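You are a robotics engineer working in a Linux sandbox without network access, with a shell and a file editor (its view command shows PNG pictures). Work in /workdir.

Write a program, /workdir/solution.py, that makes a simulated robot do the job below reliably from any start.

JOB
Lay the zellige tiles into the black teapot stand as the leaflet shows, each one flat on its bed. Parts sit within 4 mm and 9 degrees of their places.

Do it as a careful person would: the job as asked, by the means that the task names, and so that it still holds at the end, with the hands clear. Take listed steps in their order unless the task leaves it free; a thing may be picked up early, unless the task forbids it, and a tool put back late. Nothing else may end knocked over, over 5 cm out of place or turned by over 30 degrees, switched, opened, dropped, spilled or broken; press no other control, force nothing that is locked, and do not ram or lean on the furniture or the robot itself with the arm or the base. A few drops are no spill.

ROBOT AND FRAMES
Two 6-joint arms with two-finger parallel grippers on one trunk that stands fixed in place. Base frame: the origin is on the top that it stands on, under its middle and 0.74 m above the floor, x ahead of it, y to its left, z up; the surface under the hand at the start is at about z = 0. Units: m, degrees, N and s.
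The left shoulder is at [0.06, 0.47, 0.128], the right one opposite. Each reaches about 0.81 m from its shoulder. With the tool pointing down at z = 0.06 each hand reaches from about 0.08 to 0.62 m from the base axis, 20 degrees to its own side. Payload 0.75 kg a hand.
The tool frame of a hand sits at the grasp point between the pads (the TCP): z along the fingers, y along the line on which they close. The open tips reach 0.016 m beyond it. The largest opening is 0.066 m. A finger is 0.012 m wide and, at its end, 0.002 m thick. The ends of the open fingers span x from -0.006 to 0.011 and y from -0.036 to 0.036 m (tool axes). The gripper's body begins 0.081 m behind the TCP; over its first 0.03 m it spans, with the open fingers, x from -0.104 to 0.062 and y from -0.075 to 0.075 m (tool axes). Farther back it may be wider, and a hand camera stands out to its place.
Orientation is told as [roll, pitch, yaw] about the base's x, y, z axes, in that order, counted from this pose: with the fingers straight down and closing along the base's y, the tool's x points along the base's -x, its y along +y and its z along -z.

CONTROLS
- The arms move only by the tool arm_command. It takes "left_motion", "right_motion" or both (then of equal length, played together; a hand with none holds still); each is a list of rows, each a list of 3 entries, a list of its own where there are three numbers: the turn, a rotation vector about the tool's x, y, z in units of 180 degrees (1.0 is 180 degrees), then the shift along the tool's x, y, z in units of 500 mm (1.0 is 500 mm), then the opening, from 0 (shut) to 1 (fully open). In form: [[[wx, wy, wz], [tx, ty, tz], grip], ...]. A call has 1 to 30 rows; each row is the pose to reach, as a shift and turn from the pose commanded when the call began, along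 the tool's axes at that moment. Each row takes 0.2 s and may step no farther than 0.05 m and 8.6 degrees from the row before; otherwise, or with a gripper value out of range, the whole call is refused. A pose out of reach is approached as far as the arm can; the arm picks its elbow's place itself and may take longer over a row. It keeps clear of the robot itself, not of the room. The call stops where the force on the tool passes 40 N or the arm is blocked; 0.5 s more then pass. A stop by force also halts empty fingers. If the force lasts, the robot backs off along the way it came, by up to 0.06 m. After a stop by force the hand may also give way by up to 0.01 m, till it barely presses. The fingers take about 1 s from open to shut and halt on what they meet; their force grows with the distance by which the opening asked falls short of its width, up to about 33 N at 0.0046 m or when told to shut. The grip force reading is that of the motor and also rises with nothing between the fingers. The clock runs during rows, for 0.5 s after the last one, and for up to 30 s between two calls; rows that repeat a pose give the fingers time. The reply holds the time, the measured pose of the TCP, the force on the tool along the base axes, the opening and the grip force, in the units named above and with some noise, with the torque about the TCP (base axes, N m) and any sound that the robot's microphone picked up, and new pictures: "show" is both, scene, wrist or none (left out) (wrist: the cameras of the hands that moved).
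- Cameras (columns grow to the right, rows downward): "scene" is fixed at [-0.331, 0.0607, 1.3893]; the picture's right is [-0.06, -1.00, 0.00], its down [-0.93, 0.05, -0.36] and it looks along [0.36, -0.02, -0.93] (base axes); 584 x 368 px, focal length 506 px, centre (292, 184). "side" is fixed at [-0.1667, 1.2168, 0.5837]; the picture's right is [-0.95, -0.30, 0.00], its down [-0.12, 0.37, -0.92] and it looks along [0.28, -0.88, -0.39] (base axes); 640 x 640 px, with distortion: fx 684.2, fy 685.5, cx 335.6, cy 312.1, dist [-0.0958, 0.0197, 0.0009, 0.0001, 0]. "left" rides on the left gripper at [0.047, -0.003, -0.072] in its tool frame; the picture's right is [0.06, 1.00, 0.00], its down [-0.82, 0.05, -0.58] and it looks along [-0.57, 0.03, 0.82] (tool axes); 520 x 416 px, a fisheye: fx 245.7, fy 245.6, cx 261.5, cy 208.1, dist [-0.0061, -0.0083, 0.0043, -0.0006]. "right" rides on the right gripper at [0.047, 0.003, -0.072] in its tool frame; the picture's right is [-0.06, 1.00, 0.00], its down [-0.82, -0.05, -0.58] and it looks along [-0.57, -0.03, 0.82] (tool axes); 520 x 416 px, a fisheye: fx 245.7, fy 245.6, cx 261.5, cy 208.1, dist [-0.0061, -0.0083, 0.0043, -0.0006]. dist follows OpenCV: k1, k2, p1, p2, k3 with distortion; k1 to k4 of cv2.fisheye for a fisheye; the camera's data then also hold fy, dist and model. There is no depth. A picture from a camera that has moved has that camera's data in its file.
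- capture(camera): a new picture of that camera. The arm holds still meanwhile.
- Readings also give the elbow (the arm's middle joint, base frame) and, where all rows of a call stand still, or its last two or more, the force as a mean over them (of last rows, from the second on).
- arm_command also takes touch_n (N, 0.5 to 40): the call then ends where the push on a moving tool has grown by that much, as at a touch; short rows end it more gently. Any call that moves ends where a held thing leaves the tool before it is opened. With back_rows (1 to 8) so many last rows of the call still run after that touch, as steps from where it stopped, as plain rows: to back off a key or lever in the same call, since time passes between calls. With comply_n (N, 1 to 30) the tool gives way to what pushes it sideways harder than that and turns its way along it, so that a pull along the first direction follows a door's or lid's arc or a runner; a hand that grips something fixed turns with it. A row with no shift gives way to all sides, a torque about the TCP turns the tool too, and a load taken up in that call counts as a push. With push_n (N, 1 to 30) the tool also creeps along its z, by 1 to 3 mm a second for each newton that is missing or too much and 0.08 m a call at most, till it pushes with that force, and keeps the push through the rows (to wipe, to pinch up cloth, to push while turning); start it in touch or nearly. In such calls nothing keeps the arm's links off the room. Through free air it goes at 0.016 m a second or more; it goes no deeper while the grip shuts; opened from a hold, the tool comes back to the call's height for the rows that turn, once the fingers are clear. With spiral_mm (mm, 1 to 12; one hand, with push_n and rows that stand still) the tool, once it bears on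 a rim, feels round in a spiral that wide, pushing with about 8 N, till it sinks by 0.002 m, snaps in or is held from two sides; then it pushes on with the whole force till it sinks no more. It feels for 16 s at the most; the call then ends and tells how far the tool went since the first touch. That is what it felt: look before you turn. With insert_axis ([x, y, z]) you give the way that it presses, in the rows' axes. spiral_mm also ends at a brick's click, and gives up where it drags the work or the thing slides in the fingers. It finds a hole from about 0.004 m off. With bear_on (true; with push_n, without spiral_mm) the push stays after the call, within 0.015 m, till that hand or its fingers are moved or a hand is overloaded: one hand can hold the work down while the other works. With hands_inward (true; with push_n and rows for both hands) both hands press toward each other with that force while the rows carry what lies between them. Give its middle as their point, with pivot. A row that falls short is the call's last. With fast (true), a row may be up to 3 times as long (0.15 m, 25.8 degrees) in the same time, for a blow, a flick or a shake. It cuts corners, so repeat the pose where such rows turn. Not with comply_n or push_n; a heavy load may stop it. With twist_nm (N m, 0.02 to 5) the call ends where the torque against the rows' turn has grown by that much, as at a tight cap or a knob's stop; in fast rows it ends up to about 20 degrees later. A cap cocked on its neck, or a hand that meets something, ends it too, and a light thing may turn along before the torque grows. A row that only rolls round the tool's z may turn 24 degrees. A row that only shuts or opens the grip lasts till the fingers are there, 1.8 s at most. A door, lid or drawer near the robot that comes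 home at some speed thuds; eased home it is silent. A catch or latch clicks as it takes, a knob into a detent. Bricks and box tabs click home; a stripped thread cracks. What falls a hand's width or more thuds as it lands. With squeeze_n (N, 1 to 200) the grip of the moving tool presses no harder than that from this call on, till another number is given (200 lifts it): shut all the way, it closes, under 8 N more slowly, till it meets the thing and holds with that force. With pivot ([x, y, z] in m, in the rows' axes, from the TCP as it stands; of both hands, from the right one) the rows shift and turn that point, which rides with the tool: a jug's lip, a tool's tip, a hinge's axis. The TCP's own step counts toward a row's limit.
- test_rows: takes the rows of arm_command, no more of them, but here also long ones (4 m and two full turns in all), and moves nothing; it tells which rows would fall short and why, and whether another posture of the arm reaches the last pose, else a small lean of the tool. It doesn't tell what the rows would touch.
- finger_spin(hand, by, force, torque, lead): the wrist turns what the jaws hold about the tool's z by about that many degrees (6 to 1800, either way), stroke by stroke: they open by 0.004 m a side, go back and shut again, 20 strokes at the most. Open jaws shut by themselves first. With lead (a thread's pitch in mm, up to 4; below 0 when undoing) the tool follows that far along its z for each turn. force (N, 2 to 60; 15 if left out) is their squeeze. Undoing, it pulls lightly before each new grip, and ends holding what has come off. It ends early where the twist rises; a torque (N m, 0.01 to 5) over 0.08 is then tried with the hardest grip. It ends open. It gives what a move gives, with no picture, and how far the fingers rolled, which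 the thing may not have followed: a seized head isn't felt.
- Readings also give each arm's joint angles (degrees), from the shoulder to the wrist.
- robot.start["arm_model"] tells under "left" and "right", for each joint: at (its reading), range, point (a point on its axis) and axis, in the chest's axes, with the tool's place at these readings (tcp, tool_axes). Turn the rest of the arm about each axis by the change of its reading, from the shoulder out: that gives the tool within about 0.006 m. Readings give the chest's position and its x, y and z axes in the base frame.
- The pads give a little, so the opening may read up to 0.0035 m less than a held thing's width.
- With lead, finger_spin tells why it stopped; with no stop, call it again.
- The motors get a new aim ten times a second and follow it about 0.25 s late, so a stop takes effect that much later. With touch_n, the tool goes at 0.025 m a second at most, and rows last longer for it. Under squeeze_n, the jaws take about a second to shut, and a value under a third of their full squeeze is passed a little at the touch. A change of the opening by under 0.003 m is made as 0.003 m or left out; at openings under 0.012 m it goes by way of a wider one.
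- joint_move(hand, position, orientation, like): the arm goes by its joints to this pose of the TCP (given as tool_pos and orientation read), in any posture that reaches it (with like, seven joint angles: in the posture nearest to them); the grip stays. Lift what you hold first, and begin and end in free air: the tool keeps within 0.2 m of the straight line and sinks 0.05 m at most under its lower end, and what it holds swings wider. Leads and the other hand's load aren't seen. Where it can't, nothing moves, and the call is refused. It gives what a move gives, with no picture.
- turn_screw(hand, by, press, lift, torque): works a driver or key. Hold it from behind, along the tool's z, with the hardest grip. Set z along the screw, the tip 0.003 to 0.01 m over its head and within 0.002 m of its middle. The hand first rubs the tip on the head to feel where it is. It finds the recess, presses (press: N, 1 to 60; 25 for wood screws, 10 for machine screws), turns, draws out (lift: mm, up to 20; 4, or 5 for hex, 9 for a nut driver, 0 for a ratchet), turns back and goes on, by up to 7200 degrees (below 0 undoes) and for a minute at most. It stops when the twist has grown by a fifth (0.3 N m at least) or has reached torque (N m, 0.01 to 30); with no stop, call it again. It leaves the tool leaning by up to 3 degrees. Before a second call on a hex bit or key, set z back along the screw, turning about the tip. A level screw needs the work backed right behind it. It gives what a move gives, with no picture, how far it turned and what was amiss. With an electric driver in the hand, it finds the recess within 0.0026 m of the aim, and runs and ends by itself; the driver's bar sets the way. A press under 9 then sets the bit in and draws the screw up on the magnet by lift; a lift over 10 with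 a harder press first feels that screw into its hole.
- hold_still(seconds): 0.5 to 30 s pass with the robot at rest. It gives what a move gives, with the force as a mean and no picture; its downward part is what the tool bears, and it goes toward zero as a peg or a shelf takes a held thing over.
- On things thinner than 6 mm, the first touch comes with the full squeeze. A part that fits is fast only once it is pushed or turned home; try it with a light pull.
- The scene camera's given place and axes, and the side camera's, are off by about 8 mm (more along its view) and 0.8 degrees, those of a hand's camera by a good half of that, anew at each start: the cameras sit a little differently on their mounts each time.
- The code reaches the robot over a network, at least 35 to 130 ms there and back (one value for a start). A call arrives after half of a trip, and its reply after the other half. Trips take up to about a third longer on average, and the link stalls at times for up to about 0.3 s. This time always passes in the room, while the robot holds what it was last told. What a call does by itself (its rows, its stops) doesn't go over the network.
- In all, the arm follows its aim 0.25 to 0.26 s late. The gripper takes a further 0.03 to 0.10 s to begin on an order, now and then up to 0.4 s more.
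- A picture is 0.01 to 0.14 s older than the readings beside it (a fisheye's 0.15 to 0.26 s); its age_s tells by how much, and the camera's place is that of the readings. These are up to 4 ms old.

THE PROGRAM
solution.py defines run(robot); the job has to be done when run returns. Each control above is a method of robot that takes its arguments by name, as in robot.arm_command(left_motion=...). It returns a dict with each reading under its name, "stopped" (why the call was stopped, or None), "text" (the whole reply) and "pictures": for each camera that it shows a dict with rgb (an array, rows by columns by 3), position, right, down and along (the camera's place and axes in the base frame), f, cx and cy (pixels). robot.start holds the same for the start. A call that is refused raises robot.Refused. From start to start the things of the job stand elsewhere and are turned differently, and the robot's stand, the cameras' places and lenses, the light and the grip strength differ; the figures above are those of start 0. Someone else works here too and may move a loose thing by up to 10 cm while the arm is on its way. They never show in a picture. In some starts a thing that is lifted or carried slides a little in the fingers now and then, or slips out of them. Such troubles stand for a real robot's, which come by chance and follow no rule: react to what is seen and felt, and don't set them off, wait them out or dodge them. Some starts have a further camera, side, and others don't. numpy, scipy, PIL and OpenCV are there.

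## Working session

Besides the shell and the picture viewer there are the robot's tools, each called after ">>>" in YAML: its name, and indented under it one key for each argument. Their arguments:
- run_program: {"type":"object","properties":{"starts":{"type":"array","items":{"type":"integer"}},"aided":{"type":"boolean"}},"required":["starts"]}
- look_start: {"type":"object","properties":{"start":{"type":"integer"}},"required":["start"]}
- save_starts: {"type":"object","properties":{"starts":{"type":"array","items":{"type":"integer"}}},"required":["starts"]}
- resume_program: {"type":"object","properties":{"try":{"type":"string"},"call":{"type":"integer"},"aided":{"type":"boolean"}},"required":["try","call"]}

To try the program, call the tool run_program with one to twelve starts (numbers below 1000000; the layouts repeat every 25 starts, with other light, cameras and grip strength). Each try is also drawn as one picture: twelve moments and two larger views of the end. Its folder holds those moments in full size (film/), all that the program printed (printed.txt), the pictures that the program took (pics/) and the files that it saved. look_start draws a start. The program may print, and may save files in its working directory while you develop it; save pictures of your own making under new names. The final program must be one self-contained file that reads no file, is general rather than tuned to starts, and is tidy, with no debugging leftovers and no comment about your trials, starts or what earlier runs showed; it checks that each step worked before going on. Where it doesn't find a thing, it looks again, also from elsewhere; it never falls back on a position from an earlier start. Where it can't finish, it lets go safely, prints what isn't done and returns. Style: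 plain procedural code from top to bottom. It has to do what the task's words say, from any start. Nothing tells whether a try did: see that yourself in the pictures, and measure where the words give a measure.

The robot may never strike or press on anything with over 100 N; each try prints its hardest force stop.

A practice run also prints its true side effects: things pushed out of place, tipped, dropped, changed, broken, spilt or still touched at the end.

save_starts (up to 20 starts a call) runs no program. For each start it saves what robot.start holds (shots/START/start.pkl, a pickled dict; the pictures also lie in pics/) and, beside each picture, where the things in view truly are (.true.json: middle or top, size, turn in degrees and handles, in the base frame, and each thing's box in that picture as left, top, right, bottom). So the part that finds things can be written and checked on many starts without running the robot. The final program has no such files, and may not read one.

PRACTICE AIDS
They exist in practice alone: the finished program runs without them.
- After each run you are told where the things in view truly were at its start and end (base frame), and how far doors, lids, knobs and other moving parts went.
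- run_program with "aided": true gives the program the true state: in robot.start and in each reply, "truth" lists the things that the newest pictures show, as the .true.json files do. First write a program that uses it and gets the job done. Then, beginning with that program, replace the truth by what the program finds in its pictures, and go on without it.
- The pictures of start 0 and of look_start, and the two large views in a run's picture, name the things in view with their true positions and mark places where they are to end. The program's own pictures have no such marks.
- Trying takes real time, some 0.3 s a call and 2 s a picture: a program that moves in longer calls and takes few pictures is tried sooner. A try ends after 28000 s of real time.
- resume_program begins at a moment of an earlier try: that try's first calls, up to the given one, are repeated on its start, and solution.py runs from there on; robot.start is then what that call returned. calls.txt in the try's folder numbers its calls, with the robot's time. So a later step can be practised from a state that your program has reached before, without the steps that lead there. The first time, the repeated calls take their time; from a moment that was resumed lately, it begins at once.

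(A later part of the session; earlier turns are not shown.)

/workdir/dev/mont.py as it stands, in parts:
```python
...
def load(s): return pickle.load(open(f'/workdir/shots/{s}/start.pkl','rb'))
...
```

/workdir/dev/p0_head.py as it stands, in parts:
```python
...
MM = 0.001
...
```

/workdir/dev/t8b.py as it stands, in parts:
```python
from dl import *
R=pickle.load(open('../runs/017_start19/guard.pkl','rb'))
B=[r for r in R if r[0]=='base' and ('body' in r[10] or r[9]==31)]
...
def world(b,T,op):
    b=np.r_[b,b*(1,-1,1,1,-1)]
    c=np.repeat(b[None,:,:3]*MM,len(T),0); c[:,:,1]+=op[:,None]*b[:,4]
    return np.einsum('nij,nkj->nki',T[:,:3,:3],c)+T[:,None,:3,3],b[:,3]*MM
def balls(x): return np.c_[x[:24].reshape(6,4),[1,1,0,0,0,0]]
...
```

View /workdir/dev/v.png

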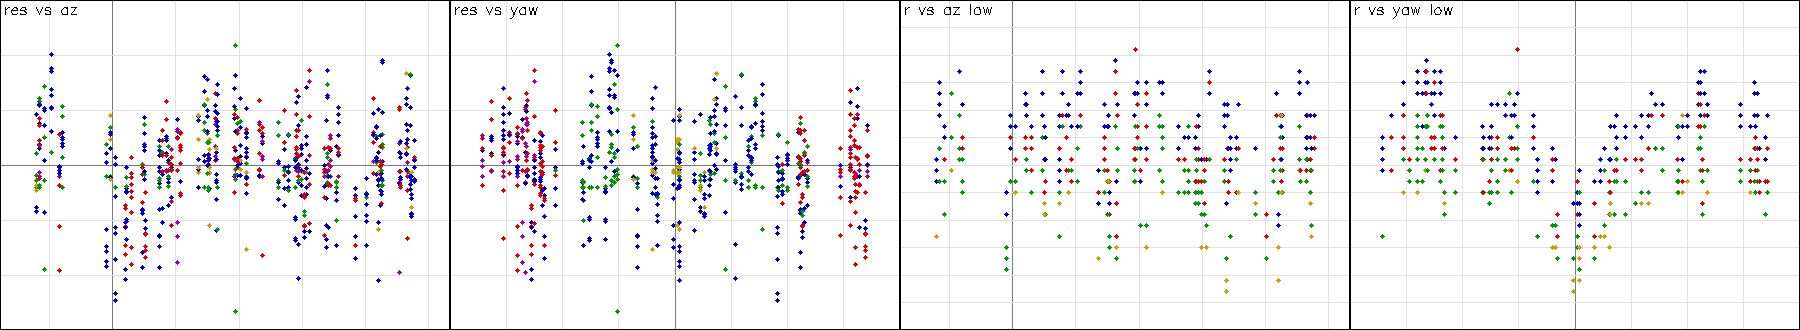

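```bash
cd /workdir/dev; cat > t8c.py <<'E'
from dl import *
from collections import Counter
R=pickle.load(open('../runs/017_start19/guard.pkl','rb'))
def data(name,S):
    B=[r for r in R if r[0]==name and ('body' in r[10] or r[9]==31)]
    P=np.array([r[8] for r in B]); P[:,:,:3,3]-=S; N=np.array([r[9] for r in B]); op=np.array([r[6]*.033 for r in B])
    i=np.arange(len(B)); k=np.clip(N-1,0,29); T=P[i,k].copy(); mid=(N>1)&(N<31); T[mid,:3,3]=(P[i,k][mid,:3,3]+P[i,k-1][mid,:3,3])/2
    return B,T,op,N,mid
Bd,Md=data('base',np.array([.06,-.47,0])),data('mast',np.zeros(3))
NB=7
def world(x,T,op):
    b=np.c_[x[:4*NB].reshape(NB,4),[1,1,1,0,0,0,0]]; b=np.r_[b,b*(1,-1,1,1,-1)]
    c=np.repeat(b[None,:,:3]*MM,len(T),0); c[:,:,1]+=op[:,None]*b[:,4]
    return (np.einsum('nij,nkj->nki',T[:,:3,:3],c)+T[:,None,:3,3])*1000,b[:,3]
def box(w,front,half,top,rc):
    a=np.stack([w[...,0]-front+rc,np.abs(w[...,1])-half+rc],-1); h=np.linalg.norm(np.maximum(a,0),axis=-1)-rc; v=w[...,2]-top
    return np.hypot(np.maximum(h,0),np.maximum(v,0))+np.minimum(np.maximum(h,v),0)
def clr(x,D,mast):
    w,rad=world(x,D[1],D[2]); y=x[4*NB:]
    if mast:
        ws=w.copy(); ws[...,0]+=.33*w[...,2]
        d=np.array([box(w,*y[8:12]),box(ws,y[12],y[13],900,y[13])])
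    else: d=np.array([box(w,*y[0:4]),box(w,*y[4:8])])
    E=d.min(0)-rad; return E.min(1),E.argmin(1)%NB,d[:,np.arange(len(E)),E.argmin(1)].argmin(0)
x0=np.array([3,2,8,8, 2,6,-18,14, -5,10,-45,20, 0,50,-95,28, 47,0,-90,25, -85,10,-115,38,  0,0,-200,45,  105,105,90,70, 50,50,170,40,  60,55,110,40, 45,28.])
lo=np.full(len(x0),-np.inf); lo[3:4*NB:4]=6
def one(x,D,m):
    c=clr(x,D,m)[0]; N=D[3]; return np.where(N==31,np.minimum(c,0),np.where(N==1,np.maximum(c,0),c))
sig=np.r_[np.full(4*NB,3.),np.full(14,10.)]
res=lambda x:np.r_[one(x,Bd,0),one(x,Md,1),(x-x0)/sig]
rng=np.random.default_rng(0)
f=min((least_squares(res,np.maximum(x0+rng.normal(size=len(x0))*4*(j>0),lo+1),bounds=(lo,np.inf),loss='soft_l1',f_scale=3) for j in range(6)),key=lambda f:f.cost)
print(f.x[:4*NB].reshape(-1,4).round(),f.x[4*NB:].round())
for D,m in ((Bd,0),(Md,1)):
    print(np.percentile(one(f.x,D,m),[0,1,5,25,50,75,95,99,100])); c,w,cyl=clr(f.x,D,m); print(Counter(zip(w[D[4]].tolist(),cyl[D[4]].tolist())))
E
python3 t8c.py
```

```text
[[  -4.   -1.   -5.   11.]
 [  10.   11.  -15.    6.]
 [ -19.   20.  -46.    6.]
 [  16.   65.  -99.   14.]
 [  54.    0. -103.   19.]
 [ -82.   13.  -92.    6.]
 [   0.   -0. -200.   45.]] [110. 104. 106.  90.  50.  50. 170.  40.  52.  48.  63.  43.  56.  10.]
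[-14.74  -8.43  -6.2   -1.98  -0.2    2.2    5.91   8.33  11.55]
Counter({(1, 0): 256, (2, 0): 192, (3, 0): 72, (0, 0): 69, (4, 0): 49, (5, 0): 13})
[-15.8  -11.9   -5.59  -1.79   0.     2.02   5.21  10.27  16.62]
Counter({(1, 0): 88, (0, 0): 65, (2, 0): 27, (4, 1): 16, (3, 1): 10, (5, 1): 7, (0, 1): 1, (1, 1): 1})
```

```bash
cd /workdir/dev; ls; cat mk.sh; wc -l p*.py hook.py; cat p0_head.py p1_shapes.py p2_vision.py
```

```text
a11.py
a11b.py
a11c.py
a12.py
an1.py
an2.py
an3.py
an4.py
an5.py
an6.py
an7.py
ba1.pkl
ba1.py
ba1g.pkl
ba2.py
cal1.pkl
cal1.py
cal2.pkl
cal2.py
dl.py
e1.py
e10.py
e2.py
e3.py
e4.py
e5.py
e6.py
e7.py
e8.py
e9.py
exp_base.py
fing.pkl
fing.py
fing2.py
fit1.py
fit2.py
guard_x.pkl
hook.py
kin.py
lf1.py
lib.py
m.py
m_scene0.png
m_scene1.png
mk.sh
mont.py
p0_head.py
p1_shapes.py
p2_vision.py
p3_arms.py
p4_moves.py
p5_setup.py
p6_tiles.py
p7_plan.py
p8_work.py
p9_run.py
rect.py
t.py
t1.py
t2.py
t3.py
t4.py
t5.py
t6.py
t7.py
t8.py
t8b.py
t8c.py
v.png
v2.png
z1.py
cd /workdir/dev; cat p[0-9]_*.py $1 > ../solution.py
   73 p0_head.py
   35 p1_shapes.py
  286 p2_vision.py
  173 p3_arms.py
   68 p4_moves.py
   76 p5_setup.py
   95 p6_tiles.py
   85 p7_plan.py
  123 p8_work.py
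   20 p9_run.py
   69 hook.py
 1103 total
"""Lays the zellige tiles into the teapot stand in the leaflet's order: star, blue, green, white."""
import itertools
from types import SimpleNamespace

import cv2
import numpy as np
from scipy.ndimage import map_coordinates
from scipy.optimize import least_squares
from scipy.spatial.transform import Rotation

DEG = np.pi / 180
MM = 0.001
EIGHTH = 45 * DEG


# ---------------------------------------------------------------- poses

def frame(position=(0, 0, 0), turn=(0, 0, 0)):
    T = np.eye(4)
    T[:3, :3] = Rotation.from_rotvec(turn).as_matrix()
    T[:3, 3] = position
    return T


def flat(x, y, z, yaw):
    return frame((x, y, z), (0, 0, yaw))


def inv(T):
    return np.linalg.inv(T)


def apply(T, points):
    return np.asarray(points, float) @ T[:3, :3].T + T[:3, 3]


def turn_of(T):
    return Rotation.from_matrix(T[:3, :3]).as_rotvec()


def twist_of(T):
    return np.r_[T[:3, 3], turn_of(T)]


def yaw_of(T):
    return np.arctan2(T[1, 0], T[0, 0])


def tilt_of(T):
    return np.arccos(np.clip(T[2, 2], -1, 1))


def wrap(angle, period=2 * np.pi):
    return (angle + period / 2) % period - period / 2


def polar(radius, angle):
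    return np.stack([radius * np.cos(angle), radius * np.sin(angle)], -1)


def at_height(points, z):
    points = np.asarray(points, float)
    return np.concatenate([points, np.full(points.shape[:-1] + (1,), z)], -1)


def shifted(T, x=0.0, y=0.0, z=0.0):
    return frame((x, y, z)) @ T


def gap(A, B):
    """Horizontal distance between two poses."""
    return np.hypot(*(A[:2, 3] - B[:2, 3]))


# ---------------------------------------------------------------- the stand, the tiles and the fingers

STAND_RADIUS, RING_Z, RIM_Z, BED_Z = 104 * MM, 24.2 * MM, 26 * MM, 17.7 * MM
THICK, GLAZE = 16 * MM, 6 * MM
TOP_Z = BED_Z + THICK
LEAFLET_WIDTH, LEAFLET_HEIGHT, LEAFLET_LEAN = 0.42, 0.297, 30 * DEG


def star_outline(tip):
    return polar(np.tile([tip, tip * 0.76537], 8), np.arange(16) * EIGHTH / 2)


def petal_outline(length, width):
    a, b = length / 2, width / 2
    return np.array([(a, 0), (a - b, b), (0.41421 * b - a, b), (-a, 0), (0.41421 * b - a, -b), (a - b, -b)])


def diamond_outline(length):
    return np.array([(1, 0), (0, 0.41421), (-1, 0), (0, -0.41421)]) * length / 2


RECESS = polar(np.tile([88.5, 61.05, 71.65, 61.05], 8) * MM, np.arange(32) * EIGHTH / 4)
OUTLINE = {"star": star_outline(29.85 * MM), "blue": petal_outline(44.45 * MM, 21.9 * MM),
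           "green": petal_outline(44.45 * MM, 21.9 * MM), "white": diamond_outline(51.8 * MM)}
SYMMETRY = {"star": EIGHTH, "blue": 2 * np.pi, "green": 2 * np.pi, "white": np.pi}
# Mixes of red, green and blue in which a thing stands out from whatever may lie beside it.
CONTRAST = {"star": (0.3, 0.7, -1.0), "blue": (-0.7, -0.3, 1.0), "green": (-0.8, 1.0, -0.2), "white": (0.0, 0.4, 0.6),
            "bed": (0.35, 0.35, 0.3), "rim": (-0.8, -0.2, 0.0)}

# Corners of the finger on the tool's +y side, with y counted from half the opening.
FINGERTIPS = np.array([3.35, 0, 15.9]) * MM
TIP_FRONT, TIP_REAR = np.array([8.2, 0, 15.9]) * MM, np.array([-1.5, 0, 15.9]) * MM
TIP_OUTER, BACK_OUTER = np.array([8.2, 2.06, 15.9]) * MM, np.array([14.35, 14.93, -14.4]) * MM
ROOT_REAR, KNUCKLE = np.array([-23.35, 6.03, -44.4]) * MM, np.array([24.0, 0.0, -36.0]) * MM

# ---------------------------------------------------------------- cameras and outline fitting

def given_pose(picture):
    u, _, v = np.linalg.svd(np.array([picture["right"], picture["down"], picture["along"]], float).T)
    T = frame(picture["position"])
    T[:3, :3] = u @ v
    return T


def make_view(picture, pose):
    """A picture with its lens, the best known pose of its camera, and the pixels that show the table."""
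    rgb = cv2.GaussianBlur(np.asarray(picture["rgb"], np.float32), (0, 0), 0.6)
    view = SimpleNamespace(rgb=rgb, pose=pose, fisheye=picture.get("model") == "fisheye", dist=picture.get("dist"),
                           focal=np.array([picture["f"], picture.get("fy", picture["f"])]),
                           centre=np.array([picture["cx"], picture["cy"]]), clear=np.zeros(rgb.shape[:2], np.uint8))
    view.clear[2:-2, 2:-2] = 1
    if view.fisheye:
        rows, cols = np.indices(view.clear.shape)
        view.clear[np.hypot(cols - view.centre[0], rows - view.centre[1]) > 1.05 * view.focal[0]] = 0
    return view


def project(view, points):
    c = (np.asarray(points, float) - view.pose[:3, 3]) @ view.pose[:3, :3]
    r = np.hypot(c[..., 0], c[..., 1]) + 1e-12
    if view.fisheye:
        angle = np.arctan2(r, c[..., 2])
        scale = angle * np.polyval(np.r_[view.dist[::-1], 1], angle ** 2) / r
    else:
        scale = 1 / np.maximum(c[..., 2], 1e-6)
    return view.centre + view.focal * c[..., :2] * scale[..., None]


def is_clear(view, pixels):
    at = np.clip(np.round(pixels), 0, np.array(view.clear.shape[::-1]) - 1).astype(int)
    return view.clear[at[..., 1], at[..., 0]] > 0


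def cover(view, corners, margin):
    """Marks the pixels that a polygon in space takes up as not clear."""
    border = np.concatenate([np.linspace(a, b, 12) for a, b in zip(corners, np.roll(corners, -1, 0))])
    pixels = np.round(project(view, border)).astype(np.int32)
    cv2.fillPoly(view.clear, [pixels], 0)
    cv2.polylines(view.clear, [pixels], True, 0, 2 * margin + 1)


def cover_fingers(view, tool, opening):
    far = np.array([0, 0.2, 0])
    for corners in ([TIP_FRONT, TIP_OUTER, 1.6 * BACK_OUTER - 0.6 * TIP_OUTER, ROOT_REAR, TIP_REAR],
                    [KNUCKLE, KNUCKLE + far, ROOT_REAR + far, ROOT_REAR],
                    [ROOT_REAR, ROOT_REAR + far, (-0.1, 0.2, -0.1), (-0.03, 0.003, -0.1)]):
        for side in (1, -1):
            cover(view, apply(tool, (np.array(corners) + (0, opening / 2, 0)) * (1, side, 1)), 2)


def covered_by_tile(view, kind, pose):
    """A copy of the view without the pixels of a tile."""
    view = SimpleNamespace(**{**vars(view), "clear": view.clear.copy()})
    top, bottom = (apply(pose, at_height(OUTLINE[kind], z)) for z in (0, -THICK))
    cover(view, top, 3)
    for i in range(len(top)):
        cover(view, np.array([top[i - 1], top[i], bottom[i], bottom[i - 1]]), 3)
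    return view


def along_outline(outline, step, margin):
    """Points on the sides of a counter-clockwise outline, with the outward normals."""
    points, normals = [], []
    for a, b in zip(outline, np.roll(outline, -1, 0)):
        length = np.linalg.norm(b - a)
        way = (b - a) / length
        s = np.linspace(margin, length - margin, max(2, round((length - 2 * margin) / step) + 1))
        points.append(a + s[:, None] * way)
        normals.append(np.tile([way[1], -way[0], 0.0], (len(s), 1)))
    return np.concatenate(points), np.concatenate(normals)


def edge_set(points, normals, mix, weight=1.0):
    """One row for each edge point: place, direction of the edge, way out of the thing, colour mix, weight."""
    n = len(points)
    return np.c_[points, np.cross((0, 0, 1), normals), normals, np.tile(mix, (n, 1)), np.full(n, weight)]


def moved_edges(T, edges):
    return np.c_[apply(T, edges[:, :3]), edges[:, 3:6] @ T[:3, :3].T, edges[:, 6:9] @ T[:3, :3].T, edges[:, 9:]]


def find_edges(view, edges, reach):
    """Seeks each edge across its line in the picture; gives the pixel, the normal there and a weight."""
    pixels = project(view, edges[:, :3])
    way = project(view, edges[:, :3] + 1e-4 * edges[:, 3:6]) - pixels
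    way /= np.linalg.norm(way, axis=1, keepdims=True)
    normal = np.c_[way[:, 1], -way[:, 0]]
    normal *= np.sign(np.sum((project(view, edges[:, :3] + 1e-4 * edges[:, 6:9]) - pixels) * normal, 1))[:, None]
    steps = np.arange(-np.ceil(2 * reach) - 3, np.ceil(2 * reach) + 4) / 2
    spots = pixels[:, None, None] + normal[:, None, None] * steps[:, None] + way[:, None, None] * np.array([-1, 0, 1])[:, None, None]
    profile = sum(edges[:, 9 + c, None] * map_coordinates(view.rgb[..., c], (spots[..., 1], spots[..., 0]), order=1).mean(1)
                  for c in range(3))
    fall, steps = profile[:, :-4] - profile[:, 4:], steps[2:-2]
    best = 1 + np.argmax(fall[:, 1:-1] * (1 - 0.4 * (steps[1:-1] / reach) ** 2), 1)
    rows = np.arange(len(best))
    for _ in range(2):
        best = np.clip(best + np.argmax([fall[rows, best + k] for k in (-1, 0, 1)], 0) - 1, 1, len(steps) - 2)
    a, b, c = (fall[rows, best + k] for k in (-1, 0, 1))
    offset = steps[best] + 0.25 * np.clip((a - c) / np.minimum(a - 2 * b + c, -1e-9), -1, 1)
    found = pixels + normal * offset[:, None]
    usable = is_clear(view, pixels)
    strength = np.clip((b - 4) / 10, 0, 1) * (b >= a) * (b >= c) * is_clear(view, found)
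    return found, normal, strength * usable, usable


def fit_pose(view, edges_at, pose, spread, reaches, prior=None):
    """Moves a rigid thing until its edges lie on those in the picture.

    edges_at(eye) gives the edges to be seen from a point, both in the thing's frame; spread is how far the pose may be
    off the prior along and about its own axes. Also tells which share of the edge points in view match, and how many.
    """
    prior = pose if prior is None else prior
    share = count = 0
    for reach in reaches:
        edges = edges_at(apply(inv(pose), view.pose[:3, 3]))
        if len(edges) < 6:
            return pose, 0, 0
        found, normal, strength, usable = find_edges(view, moved_edges(pose, edges), reach)
        points = edges[:, :3]
        for scale in np.geomspace(max(reach / 2, 0.5), max(reach / 6, 0.3), 4):
            pixels = project(view, apply(pose, points))
            miss = np.sum((found - pixels) * normal, 1)
            slope = np.stack([np.sum((project(view, apply(pose, points + 1e-5 * e)) - pixels) * normal, 1) / 1e-5
                              for e in np.eye(3)], 1)
            J = np.c_[slope, np.cross(points, slope)]
            weight = edges[:, 12] * strength / (1 + (miss / scale) ** 2) ** 2 / (2 * scale) ** 2
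            pull = 1 / np.square(spread)
            step = np.linalg.solve(J.T @ (J * weight[:, None]) + np.diag(pull),
                                   J.T @ (weight * miss) + pull * twist_of(inv(pose) @ prior))
            pose = pose @ frame(step[:3], step[3:])
        count = np.sum((strength > 0.2) / (1 + (miss / 0.75) ** 4))
        share = count / max(usable.sum(), 1)
    return pose, share, count


def band_width(points, normals, eye, height):
    """How many pixels wide an upright face looks in a hand's camera; below zero where it is turned away."""
    return 246 * height * np.sum((eye - points) * normals, 1) / np.sum((eye - points) ** 2, 1)


def tile_edges(kind, eye):
    """The border of a tile's glaze as seen from the eye. A tile's frame sits in the middle of its top."""
    points, normals = along_outline(OUTLINE[kind], 1.2 * MM, 1.5 * MM)
    top, seam = at_height(points, 0), at_height(points, -GLAZE)
    band = band_width(top, normals, eye, GLAZE)
    return np.concatenate([edge_set(top[band < 0.3], normals[band < 0.3], CONTRAST[kind]),
                           edge_set(seam[band > 2], normals[band > 2], CONTRAST[kind], 0.5)])


def height_map(laid):
    """Heights over the stand, in its frame, at 0.5 mm a cell."""
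    heights = np.zeros((480, 480), np.float32)
    shapes = [(polar(STAND_RADIUS, np.arange(90) * 4 * DEG), RIM_Z), (RECESS, BED_Z)]
    shapes += [(apply(pose, at_height(OUTLINE[kind], 0))[:, :2], pose[2, 3]) for kind, pose in laid]
    for outline, z in shapes:
        cv2.fillPoly(heights, [np.round((outline * 2000 + 240) * 8).astype(np.int32)], float(z), shift=3)
    return heights


def height_at(heights, points):
    cell = np.clip(np.round(points[..., :2] * 2000 + 240), 0, 479).astype(int)
    return heights[cell[..., 1], cell[..., 0]]


def in_sight(heights, points, eye):
    rise = np.arange(1.5, 19, 0.75)[:, None] * MM
    path = points + (eye - points) * (rise / (eye[2] - points[:, 2]))[..., None]
    return np.all(height_at(heights, path) < path[..., 2], 0)


def ring_edges(eye):
    ring = at_height(polar(1.0, np.arange(240) * 1.5 * DEG), 0)
    ring = ring[ring @ eye < STAND_RADIUS]
    return edge_set(ring * STAND_RADIUS + (0, 0, RING_Z), ring, CONTRAST["rim"])


def stand_edges(laid, heights, eye):
    """The edges of the stand and of the tiles in it as seen from the eye, in the stand's frame."""
    outer = ring_edges(eye)
    points, normals = along_outline(RECESS, 1.5 * MM, 2 * MM)
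    top, foot = at_height(points, RIM_Z), at_height(points, BED_Z)
    wall = band_width(top, -normals, eye, RIM_Z - BED_Z)
    beside = np.where(wall[:, None] > 0, foot, top) - 2 * MM * normals
    behind = beside + (beside - eye) * ((beside[:, 2] - BED_Z) / (eye[2] - beside[:, 2]))[:, None]
    bare = (height_at(heights, behind - 3 * MM * normals) < BED_Z + MM) & in_sight(heights, behind, eye)
    lit = (wall > 2.5) & in_sight(heights, top - 0.5 * MM * normals - (0, 0, 2 * MM), eye)
    sets = [outer[in_sight(heights, outer[:, :3] + (0, 0, RIM_Z - RING_Z), eye)],
            edge_set(top[bare & (wall < 0)], normals[bare & (wall < 0)], CONTRAST["bed"]),
            edge_set(foot[bare & (wall > 0)], normals[bare & (wall > 0)], CONTRAST["bed"], 0.3),
            edge_set(top[lit], -normals[lit], CONTRAST["bed"])]
    for kind, pose in laid:
        edges = moved_edges(pose, tile_edges(kind, apply(inv(pose), eye)))
        edges[:, 12] *= 0.3
        sets.append(edges[in_sight(heights, edges[:, :3] + 0.7 * MM * edges[:, 6:9], eye)])
    return np.concatenate(sets)


def finger_edges(opening):
    sets = []
    for a, b, span, count, out in ((TIP_OUTER, BACK_OUTER, (0.03, 0.75), 24, (1, 0.3, 0.5)),
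                                   (TIP_FRONT, TIP_REAR, (0.15, 0.85), 8, (0, -1, 0)),
                                   (TIP_REAR, ROOT_REAR, (0.03, 0.9), 30, (0, -1, 0))):
        points = a + np.linspace(*span, count)[:, None] * (b - a) + (0, opening / 2, 0)
        for side in (1, -1):
            rest = np.r_[(b - a) / np.linalg.norm(b - a) * (1, side, 1), np.multiply(out, (1, side, 1)), CONTRAST["rim"], 1]
            sets.append(np.c_[points * (1, side, 1), np.tile(rest, (count, 1))])
    return np.concatenate(sets)


def find_mount(picture, nominal, opening):
    """Where the hand's camera truly sits, from the outline of the open fingers, and how well that matched."""
    view = make_view(picture, np.eye(4))
    edges = finger_edges(opening)
    shifts = np.array(list(itertools.product(np.arange(-15, 16), np.arange(-10, 11), np.arange(-14, 15, 2)))) * MM
    view.pose = nominal
    red = cv2.GaussianBlur(np.log(view.rgb[..., 0] + 8), (0, 0), 1.2)
    inner, outer = (project(view, (edges[::2, :3] + d * edges[::2, 6:9])[None] + shifts[:, None]) for d in (-0.7 * MM, 0.7 * MM))
    inner, outer = (map_coordinates(red, (p[..., 1], p[..., 0]), order=1) for p in (inner, outer))
    start = frame(shifts[np.argmax(np.clip(outer - inner, -0.8, 0.8).mean(1))])
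    tool, share, _ = fit_pose(view, lambda eye: edges, start, [5 * MM] * 3 + [0.35 * DEG] * 3, (4, 3, 2, 1.5), np.eye(4))
    return inv(tool) @ nominal, share


def top_view(view, centre, half, cell, z):
    """The picture as a map of a level plane: colours, which cells are seen, and the cells' places."""
    x, y = (c + np.arange(-h, h + cell / 2, cell) for c, h in zip(centre, half))
    places = np.stack(np.meshgrid(x, y), -1)
    pixels = project(view, at_height(places, z)).astype(np.float32)
    return cv2.remap(view.rgb, pixels[..., 0], pixels[..., 1], cv2.INTER_LINEAR), is_clear(view, pixels), places


def seek_stand(view, centre, half):
    """The stand's rough place within a window, as a grey ring with wood round it, and how well that matched."""
    cell = 2 * MM
    rgb, seen, places = top_view(view, centre, np.add(half, 0.13), cell, RIM_Z)
    warmth = (rgb[..., 0] - rgb[..., 2]) / (rgb[..., 0] + rgb[..., 2] + 10)
    is_wood = np.clip((warmth / np.percentile(warmth[seen], 75) - 0.68) * 5, -1, 1) * seen
    radius = np.linalg.norm(np.stack(np.meshgrid(*[np.arange(-62, 63) * cell] * 2), -1), axis=-1)
    ring = 1.0 * ((radius > STAND_RADIUS) & (radius < 0.124)) - ((radius < STAND_RADIUS) & (radius > 0.08))
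    score = cv2.filter2D(is_wood.astype(np.float32), -1, ring / np.abs(ring).sum(), borderType=cv2.BORDER_CONSTANT)
    at = np.unravel_index(np.argmax(score), score.shape)
    return frame((*places[at], 0)), score[at]


def lock_on_stand(view, rough, laid):
    """The stand's pose from a rough place, at whichever turn within an eighth matches best."""
    heights = height_map(laid)
    spread = [15 * MM] * 3 + [4 * DEG] * 3
    ring, _, _ = fit_pose(view, ring_edges, rough, spread, (20, 14, 9, 6))
    fits = [fit_pose(view, lambda eye: stand_edges(laid, heights, eye), ring @ flat(0, 0, 0, yaw), spread, (9, 6, 4, 2.5, 1.5))
            for yaw in np.arange(-4, 5) * 5 * DEG]
    return max(fits, key=lambda fit: fit[2])



def leaflet_points(across, up):
    """Points on the leaflet, which leans back, counted from the middle of its lower edge."""
    across, up = np.broadcast_arrays(across, up)
    return np.stack([up * np.sin(LEAFLET_LEAN), across, up * np.cos(LEAFLET_LEAN)], -1)


def seek_leaflet(view):
    """The leaflet's pose, as the one with white paper inside its border and wood outside."""
    warmth = (view.rgb[..., 0] - view.rgb[..., 2]) / (view.rgb[..., 0] + view.rgb[..., 2] + 10)
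    table, seen, _ = top_view(view, (0.3, 0), (0.25, 0.45), 5 * MM, 0)
    wood = np.median(table[seen], 0)
    is_paper = np.clip(3 - 5 * warmth * (wood[0] + wood[2] + 10) / (wood[0] - wood[2]), 0, 1) * (view.rgb[..., 2] > 1.1 * wood[2])
    half, across, up = LEAFLET_WIDTH / 2, np.linspace(-0.48, 0.48, 30) * LEAFLET_WIDTH, np.linspace(0.03, 0.9, 15) * LEAFLET_HEIGHT
    inner, outer = (np.concatenate([leaflet_points(across, d), leaflet_points(half - d, up), leaflet_points(d - half, up)])
                    for d in (6 * MM, -10 * MM))
    best = (-np.inf, None)
    shifts = at_height(list(itertools.product(np.arange(0.42, 0.66, 0.005), np.arange(-0.3, 0.3, 0.005))), 0)
    for yaw in np.arange(-24, 25, 2) * DEG:
        pixels = (project(view, apply(flat(0, 0, 0, yaw), points) + shifts[:, None]) for points in (inner, outer))
        inside, outside = (map_coordinates(is_paper, (p[..., 1], p[..., 0]), order=0, cval=np.nan) for p in pixels)
        score = np.nansum(inside - outside, 1)
        if score.max() > best[0]:
            best = (score.max(), flat(*shifts[np.argmax(score)], yaw))
    return best[1]
```

```bash
cd /workdir/dev; cat p3_arms.py p4_moves.py p5_setup.py
```

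```text
# ---------------------------------------------------------------- the arms

SHOULDERS = {"left": np.array([0.06, 0.47, 0.128]), "right": np.array([0.06, -0.47, 0.128])}
UPPER_ARM, FOREARM, HAND, ELBOW_SET = 0.306, 0.300, 0.1997, 11.2 * DEG
LOWEST, HIGHEST = np.array([[-165, -60, 23, -60, 10, -168], [165, 77, 160, 60, 121, 168]]) * DEG
FULL_OPENING = 0.066
DOWN = np.diag([-1.0, 1.0, -1.0, 1.0])
FLANGE = np.array([[0.0, 0, 1], [0, 1, 0], [-1, 0, 0]])


class Setback(Exception):
    """A step did not work out as planned."""


def spin(axis, angle):
    R, i, j = np.eye(3), (axis + 1) % 3, (axis + 2) % 3
    R[i, i] = R[j, j] = np.cos(angle)
    R[j, i], R[i, j] = np.sin(angle), -np.sin(angle)
    return R


def forward(arm, q):
    """The tool's pose for the angles of waist, shoulder, elbow, forearm, wrist and tool."""
    upper = spin(2, q[0]) @ spin(1, q[1])
    fore = upper @ spin(1, q[2] - np.pi / 2)
    hand = fore @ spin(0, q[3]) @ spin(1, q[4]) @ spin(0, q[5])
    T = np.eye(4)
    T[:3, :3] = hand @ FLANGE
    T[:3, 3] = arm.shoulder + UPPER_ARM * upper[:, 2] + FOREARM * fore[:, 0] + HAND * hand[:, 0]
    return T


def inverse(arm, T):
    wrist = T[:3, 3] - HAND * T[:3, 2] - arm.shoulder
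    waist = np.arctan2(wrist[1], wrist[0])
    elbow = np.arccos(np.clip((wrist @ wrist - UPPER_ARM ** 2 - FOREARM ** 2) / (2 * UPPER_ARM * FOREARM), -1, 1))
    shoulder = np.arctan2(np.hypot(*wrist[:2]), wrist[2]) - np.arctan2(FOREARM * np.sin(elbow), UPPER_ARM + FOREARM * np.cos(elbow))
    M = (spin(2, waist) @ spin(1, shoulder + elbow - np.pi / 2)).T @ T[:3, :3] @ FLANGE.T
    return np.array([waist, shoulder, elbow, np.arctan2(M[1, 0], -M[2, 0]), np.arccos(np.clip(M[0, 0], -1, 1)),
                     np.arctan2(M[0, 1], M[0, 2])])


def tool_pose(arm):
    """Where the tool truly is: the motors' angles are off by offsets that have to be found."""
    return forward(arm, arm.q + arm.offsets)


def joints_for(arm, T):
    return inverse(arm, T) - arm.offsets


def in_range(arm, T):
    q = joints_for(arm, T)
    return np.all((q > LOWEST) & (q < HIGHEST))


def tips_of(T):
    return apply(T, FINGERTIPS)


def pointing_down(x, y, z, yaw, pitch=0.0, lean=0.0):
    """The tool's pose with the fingertips at a point; a pitch tips the hand about the line on which they close."""
    return flat(x, y, z, yaw) @ frame(turn=(lean, 0, 0)) @ frame(turn=(0, pitch, 0)) @ DOWN @ frame(-FINGERTIPS)


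def take_readings(arm, reply):
    turn = Rotation.from_euler("xyz", reply[arm.name + "_orientation"], degrees=True).as_rotvec()
    arm.q = inverse(arm, frame(reply[arm.name + "_tool_pos"], turn) @ DOWN)
    arm.opening, arm.reply = reply[arm.name + "_grip_width"], reply


def make_arm(robot, name):
    """An arm's state. A joint trails its aim by one lag while it rises and by another while it falls."""
    arm = SimpleNamespace(robot=robot, name=name, shoulder=SHOULDERS[name], side=np.sign(SHOULDERS[name][1]), offsets=np.zeros(6),
                          grip=1.0, lag_rising=np.array([-0.25, 0.5, 0.3, -0.05, -0.15, -0.3]) * DEG,
                          lag_falling=np.array([0.25, 1.5, 0.9, 0.05, 0.15, 0.3]) * DEG)
    take_readings(arm, robot.start)
    arm.mount = inv(tool_pose(arm)) @ given_pose(robot.start["pictures"][name])
    return arm


def jump(arm, q):
    """Goes to these angles by the joints; from then on the commanded pose is known."""
    T = forward(arm, q)
    like = np.insert(q + (0, -ELBOW_SET, ELBOW_SET, 0, 0, 0), 2, 0) * (-arm.side, 1, 1, 1, -arm.side, 1, -arm.side)
    orientation = Rotation.from_matrix((T @ DOWN)[:3, :3]).as_euler("xyz", degrees=True)
    take_readings(arm, arm.robot.joint_move(hand=arm.name, position=T[:3, 3].tolist(), orientation=orientation.tolist(),
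                                            like=(like / DEG).tolist()))
    arm.aim = q


def send(arm, steps, **options):
    rows = [[(turn_of(T) / np.pi).tolist(), (T[:3, 3] / 0.5).tolist(), float(arm.grip)] for T in steps]
    take_readings(arm, arm.robot.arm_command(**{arm.name + "_motion": rows}, **options))


def play(arm, aims, **options):
    """Plays joint aims as rows, and learns the lags from where the joints come to rest."""
    before = arm.q
    for first in range(0, len(aims), 30):
        part = aims[first:first + 30]
        send(arm, [inv(forward(arm, arm.aim)) @ forward(arm, q) for q in part], **options)
        arm.aim = part[-1]
        if arm.reply["stopped"] or np.abs(arm.q - arm.aim).max() > 6 * DEG:
            arm.aim = None
            raise Setback(f"the {arm.name} arm was stopped: {arm.reply['stopped']}")
    lag = np.clip(arm.q - arm.aim, np.array([-0.4, -0.1, -0.1, -0.1, -0.25, -0.5]) * DEG, np.array([0.4, 2.4, 1.5, 0.1, 0.25, 0.5]) * DEG)
    arm.lag_rising += 0.25 * (arm.q - before > 0.15 * DEG) * (lag - arm.lag_rising)
    arm.lag_falling += 0.25 * (before - arm.q > 0.15 * DEG) * (lag - arm.lag_falling)


def set_opening(arm, width):
    arm.grip = np.clip(width / FULL_OPENING, 0, 1)
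    play(arm, [arm.aim] * 3)


def look(arm):
    play(arm, [arm.aim], show="wrist")
    view = make_view(arm.reply["pictures"][arm.name], tool_pose(arm) @ arm.mount)
    cover_fingers(view, tool_pose(arm), arm.opening)
    return view


def aim_for(arm, q):
    """The aim that brings the joints to these angles in spite of their friction."""
    way, lag = q - arm.q, arm.q - arm.aim
    return q - np.select([way > 1e-4, way < -1e-4], [np.minimum(lag, arm.lag_rising), np.maximum(lag, arm.lag_falling)], lag)


def rows_between(arm, a, b, step):
    A, B = forward(arm, a), forward(arm, b)
    swing = max(np.linalg.norm(B[:3, 3] - A[:3, 3]), 0.55 * np.abs(b - a)[:3].max()) / step
    turn = np.linalg.norm([abs(b - a)[[0, 3, 5]].sum(), (b - a)[[1, 2, 4]].sum()]) / (8 * DEG)
    return list(np.linspace(a, b, 1 + max(1, int(np.ceil(max(swing, turn)))))[1:])


def pose_error(T, goal):
    """How far the fingertips have to shift and the tool has to turn, in the base's axes."""
    return np.r_[tips_of(goal) - tips_of(T), turn_of(goal @ inv(T))]


def fine_joints(arm, goal):
    """Angles for a short way. Joints stick and then jump, so each stays put unless moving it pays."""
    here = tool_pose(arm)
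    scale = np.array([0.3 * MM, 0.3 * MM, 0.8 * MM, 0.7 * DEG, 0.7 * DEG, 0.4 * DEG])
    J = np.stack([pose_error(here, forward(arm, arm.q + arm.offsets + 1e-5 * e)) / 1e-5 / scale for e in np.eye(6)], 1)
    error = pose_error(here, goal) / scale
    options = []
    for used in itertools.product((0, 1), repeat=6):
        step = np.linalg.lstsq(J * used, error, rcond=None)[0] * used
        options.append((np.sum((error - J @ step) ** 2) + np.dot(used, (2.2, 1.5, 1.5, 2.0, 1.0, 1.2)), step))
    return arm.q + min(options, key=lambda option: option[0])[1]


def nudge(arm, goal):
    far = np.linalg.norm(pose_error(tool_pose(arm), goal)[:3]) > 15 * MM
    aims = rows_between(arm, arm.aim, aim_for(arm, joints_for(arm, goal) if far else fine_joints(arm, goal)), 10 * MM if far else 5 * MM)
    play(arm, aims + aims[-1:])


def is_near(T, goal, across, up):
    error = pose_error(T, goal)
    return np.hypot(*error[:2]) < across and abs(error[2]) < up and np.hypot(*error[3:5]) < 1.6 * DEG and abs(error[5]) < across / 0.04


def settle(arm, goal, across, up):
    """Nudges the tool until it is that near to the goal; the limits widen a little with each nudge."""
    for slack in np.linspace(1, 1.6, 12):
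        if is_near(tool_pose(arm), goal, slack * across, slack * up):
            return True
        nudge(arm, goal)
    return False

# ---------------------------------------------------------------- keeping clear of the room

# Balls (x, y, z, radius) that stand for the gripper in the tool's frame, for the mast, and for an arm's foot.
GRIPPER = np.array([(-95, 0, -115, 40), (0, 55, -95, 35), (0, -55, -95, 35), (47, 0, -85, 27), (0, 0, -150, 45), (0, 0, -200, 45),
                    (0, 30, -50, 28), (0, -30, -50, 28), (0, 0, -10, 28)]) * MM
MAST = np.array([(0, 0, 15, 55), (-5, 0, 80, 42)] + [(-0.33 * (z - 50), 0, z, 28) for z in range(120, 500, 40)]) * MM
FOOT = np.array([(0, 0, -90, 72), (0, 0, -40, 66), (0, 0, 0, 62), (0, 0, 50, 50), (-110, 0, -110, 60), (-170, 0, -110, 60)]) * MM
FIXTURES = np.concatenate([MAST] + [FOOT + (*shoulder, 0) for shoulder in SHOULDERS.values()])
CRUISE_Z = 58 * MM


def clearance(world, T):
    """The room that the gripper has from the leaflet, the mast and the arms' feet."""
    centres, radii = apply(T, GRIPPER[:, :3]), GRIPPER[:, 3]
    x, y, z = apply(inv(world.leaflet), centres).T
    beyond = np.c_[z * np.sin(LEAFLET_LEAN) - x * np.cos(LEAFLET_LEAN), np.abs(y) - LEAFLET_WIDTH / 2, z - LEAFLET_HEIGHT * np.cos(LEAFLET_LEAN)]
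    fixed = np.linalg.norm(centres[:, None] - FIXTURES[:, :3], axis=-1) - FIXTURES[:, 3]
    return np.min(np.minimum(np.linalg.norm(np.maximum(beyond, 0), axis=1), fixed.min(1)) - radii)


def travel(world, arm, goal):
    """Swings the hand to a pose above the things on the table, drawn in on the way where it would come close to something."""
    def drawn_in(q):
        T = forward(arm, q + arm.offsets)
        middle = joints_for(arm, pointing_down(*(arm.shoulder[:2] + (0.3, 0)), max(tips_of(T)[2], CRUISE_Z), 0))
        return np.r_[q[0], middle[1:5], q[5]]

    def merit(stops):
        poses = [forward(arm, q + arm.offsets) for a, b in zip(stops, stops[1:]) for q in np.linspace(a, b, 16)]
        room = min(min(clearance(world, T), tips_of(T)[2] - floor + 30 * MM) for T in poses)
        return min(room, 25 * MM) - 2 * MM * len(stops)

    first, last = arm.aim, aim_for(arm, joints_for(arm, goal))
    floor = min(tips_of(goal)[2], tips_of(tool_pose(arm))[2], CRUISE_Z) - 8 * MM
    vias = ([], [drawn_in(first)], [drawn_in(last)], [drawn_in((first + last) / 2)], [drawn_in(first), drawn_in(last)])
    stops = max(([first, *via, last] for via in vias), key=merit)
    play(arm, [q for a, b in zip(stops, stops[1:]) for q in rows_between(arm, a, b, 36 * MM)])


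def rise(arm, height=CRUISE_Z):
    """Lifts the hand straight up until the fingertips are at least that high."""
    here = tool_pose(arm)
    if tips_of(here)[2] < height - 4 * MM:
        nudge(arm, shifted(here, z=height - tips_of(here)[2]))


def resting_pose(arm):
    return pointing_down(0.3, 0.46 * arm.side, 0.24, 0)


def call_up(world, arm):
    """Sends the other arm to rest, so that this one has the table to itself."""
    for other in world.arms:
        if other is not arm and gap(tool_pose(other), resting_pose(other)) > 30 * MM:
            rise(other)
            travel(world, other, resting_pose(other))


def facing(world, arm, target, height, turn, pitch=0.0):
    """A pose from which the hand's camera faces a point on the table, as near to it as the arm can safely get."""
    bearing = np.arctan2(*(target - arm.shoulder[:2])[::-1])
    place = target - polar((height + 0.06) * np.tan(40 * DEG - pitch) - 0.044, bearing + turn)
    for pull in np.arange(0, 0.4, 0.02):
        T = pointing_down(*(place - polar(pull, bearing)), height, bearing + turn, pitch)
        if in_range(arm, shifted(T, z=10 * MM)) and clearance(world, T) > 35 * MM:
            return T
    return resting_pose(arm)

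# ---------------------------------------------------------------- finding the stand, and the arms' errors from it

RIM_MARKS = np.concatenate([at_height(polar(r, np.arange(8) * EIGHTH), RIM_Z) for r in (0.06, 0.1)])
# Height of the fingertips, turn and pitch of the hand for the looks at the stand.
STAND_LOOKS = [(0.2, 0, 0), (0.1, 60, 0), (0.16, -60, 10), (0.24, 0, -15), (0.08, -10, 0), (0.12, -100, -10)]


def find_mounts(world):
    for arm in world.arms:
        fits = []
        for shift in ((0, 0, 0), (0.03, -0.05 * arm.side, -0.05), (0.04, 0.05 * arm.side, -0.1)):
            jump(arm, joints_for(arm, shifted(resting_pose(arm), *shift)))
            set_opening(arm, FULL_OPENING)
            look(arm)
            fits.append(find_mount(arm.reply["pictures"][arm.name], arm.mount, arm.opening))
            if fits[-1][1] > 0.85:
                break
        arm.mount = max(fits, key=lambda fit: fit[1])[0]


def fit_offsets(world, sightings):
    """The joints' offsets and the stand's place that explain all sightings; gives the worst miss in pixels."""
    def misses(x):
        stand = start @ flat(x[12], x[13], 0, x[14])
        result = []
        for arm, q, view, seen_at in sightings:
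            camera = forward(arm, q + (x[:6] if arm is world.arms[0] else x[6:12])) @ arm.mount
            pixels = project(view, apply(seen_at, RIM_MARKS))
            result.append((project(view, apply(view.pose @ inv(camera) @ stand, RIM_MARKS)) - pixels)[is_clear(view, pixels)].ravel())
        return result

    start, spread = world.stand, np.r_[[3 * DEG] * 12, 0.05, 0.05, 1]
    x = least_squares(lambda x: np.concatenate(misses(x) + [x / spread]), np.r_[world.arms[0].offsets, world.arms[1].offsets, 0, 0, 0],
                      loss="soft_l1", x_scale=0.01).x
    world.arms[0].offsets, world.arms[1].offsets, world.stand = x[:6], x[6:12], start @ flat(x[12], x[13], 0, x[14])
    return max(np.sqrt(np.mean(miss ** 2)) for miss in misses(x))


def calibrate(world):
    """Looks at the empty stand from several sides with each hand; tells whether all looks agree."""
    sightings, worst = [], np.inf
    for arm in world.arms:
        call_up(world, arm)
        for height, turn, pitch in STAND_LOOKS:
            travel(world, arm, facing(world, arm, world.stand[:2, 3], height, turn * DEG * arm.side, pitch * DEG))
            view = look(arm)
            rough, _ = seek_stand(view, world.stand[:2, 3], (0.12, 0.12))
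            seen_at, share, count = lock_on_stand(view, rough, [])
            if share < 0.6 or count < 150:
                continue
            if not sightings:
                world.stand = flat(*seen_at[:2, 3], 0, yaw_of(seen_at))
            eighths = round((yaw_of(world.stand) - yaw_of(seen_at)) / EIGHTH)
            sightings.append((arm, arm.q, view, seen_at @ flat(0, 0, 0, eighths * EIGHTH)))
            worst = fit_offsets(world, sightings)
    return worst < 2 and all(sum(sighting[0] is arm for sighting in sightings) >= 3 for arm in world.arms)


def set_up(robot):
    """Finds the cameras' mounts, the leaflet, the stand and the joints' offsets."""
    world = SimpleNamespace(robot=robot, arms=[make_arm(robot, name) for name in SHOULDERS], laid={}, loose=[])
    find_mounts(world)
    for _ in range(4):
        for arm in world.arms:
            jump(arm, joints_for(arm, resting_pose(arm)))
        picture = robot.capture(camera="scene")["pictures"]["scene"]
        view = make_view(picture, given_pose(picture))
        world.stand, _ = seek_stand(view, (0.3, 0), (0.18, 0.28))
        world.leaflet, seen_from_above = seek_leaflet(view), world.stand
        if calibrate(world):
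            error = world.stand[:2, 3] - seen_from_above[:2, 3]
            world.leaflet = shifted(world.leaflet, *error * (np.linalg.norm(error) < 45 * MM))
            world.stand = flat(*world.stand[:2, 3], 0, wrap(yaw_of(world.stand), EIGHTH))
            return world
    raise Setback("the teapot stand could not be located")
```

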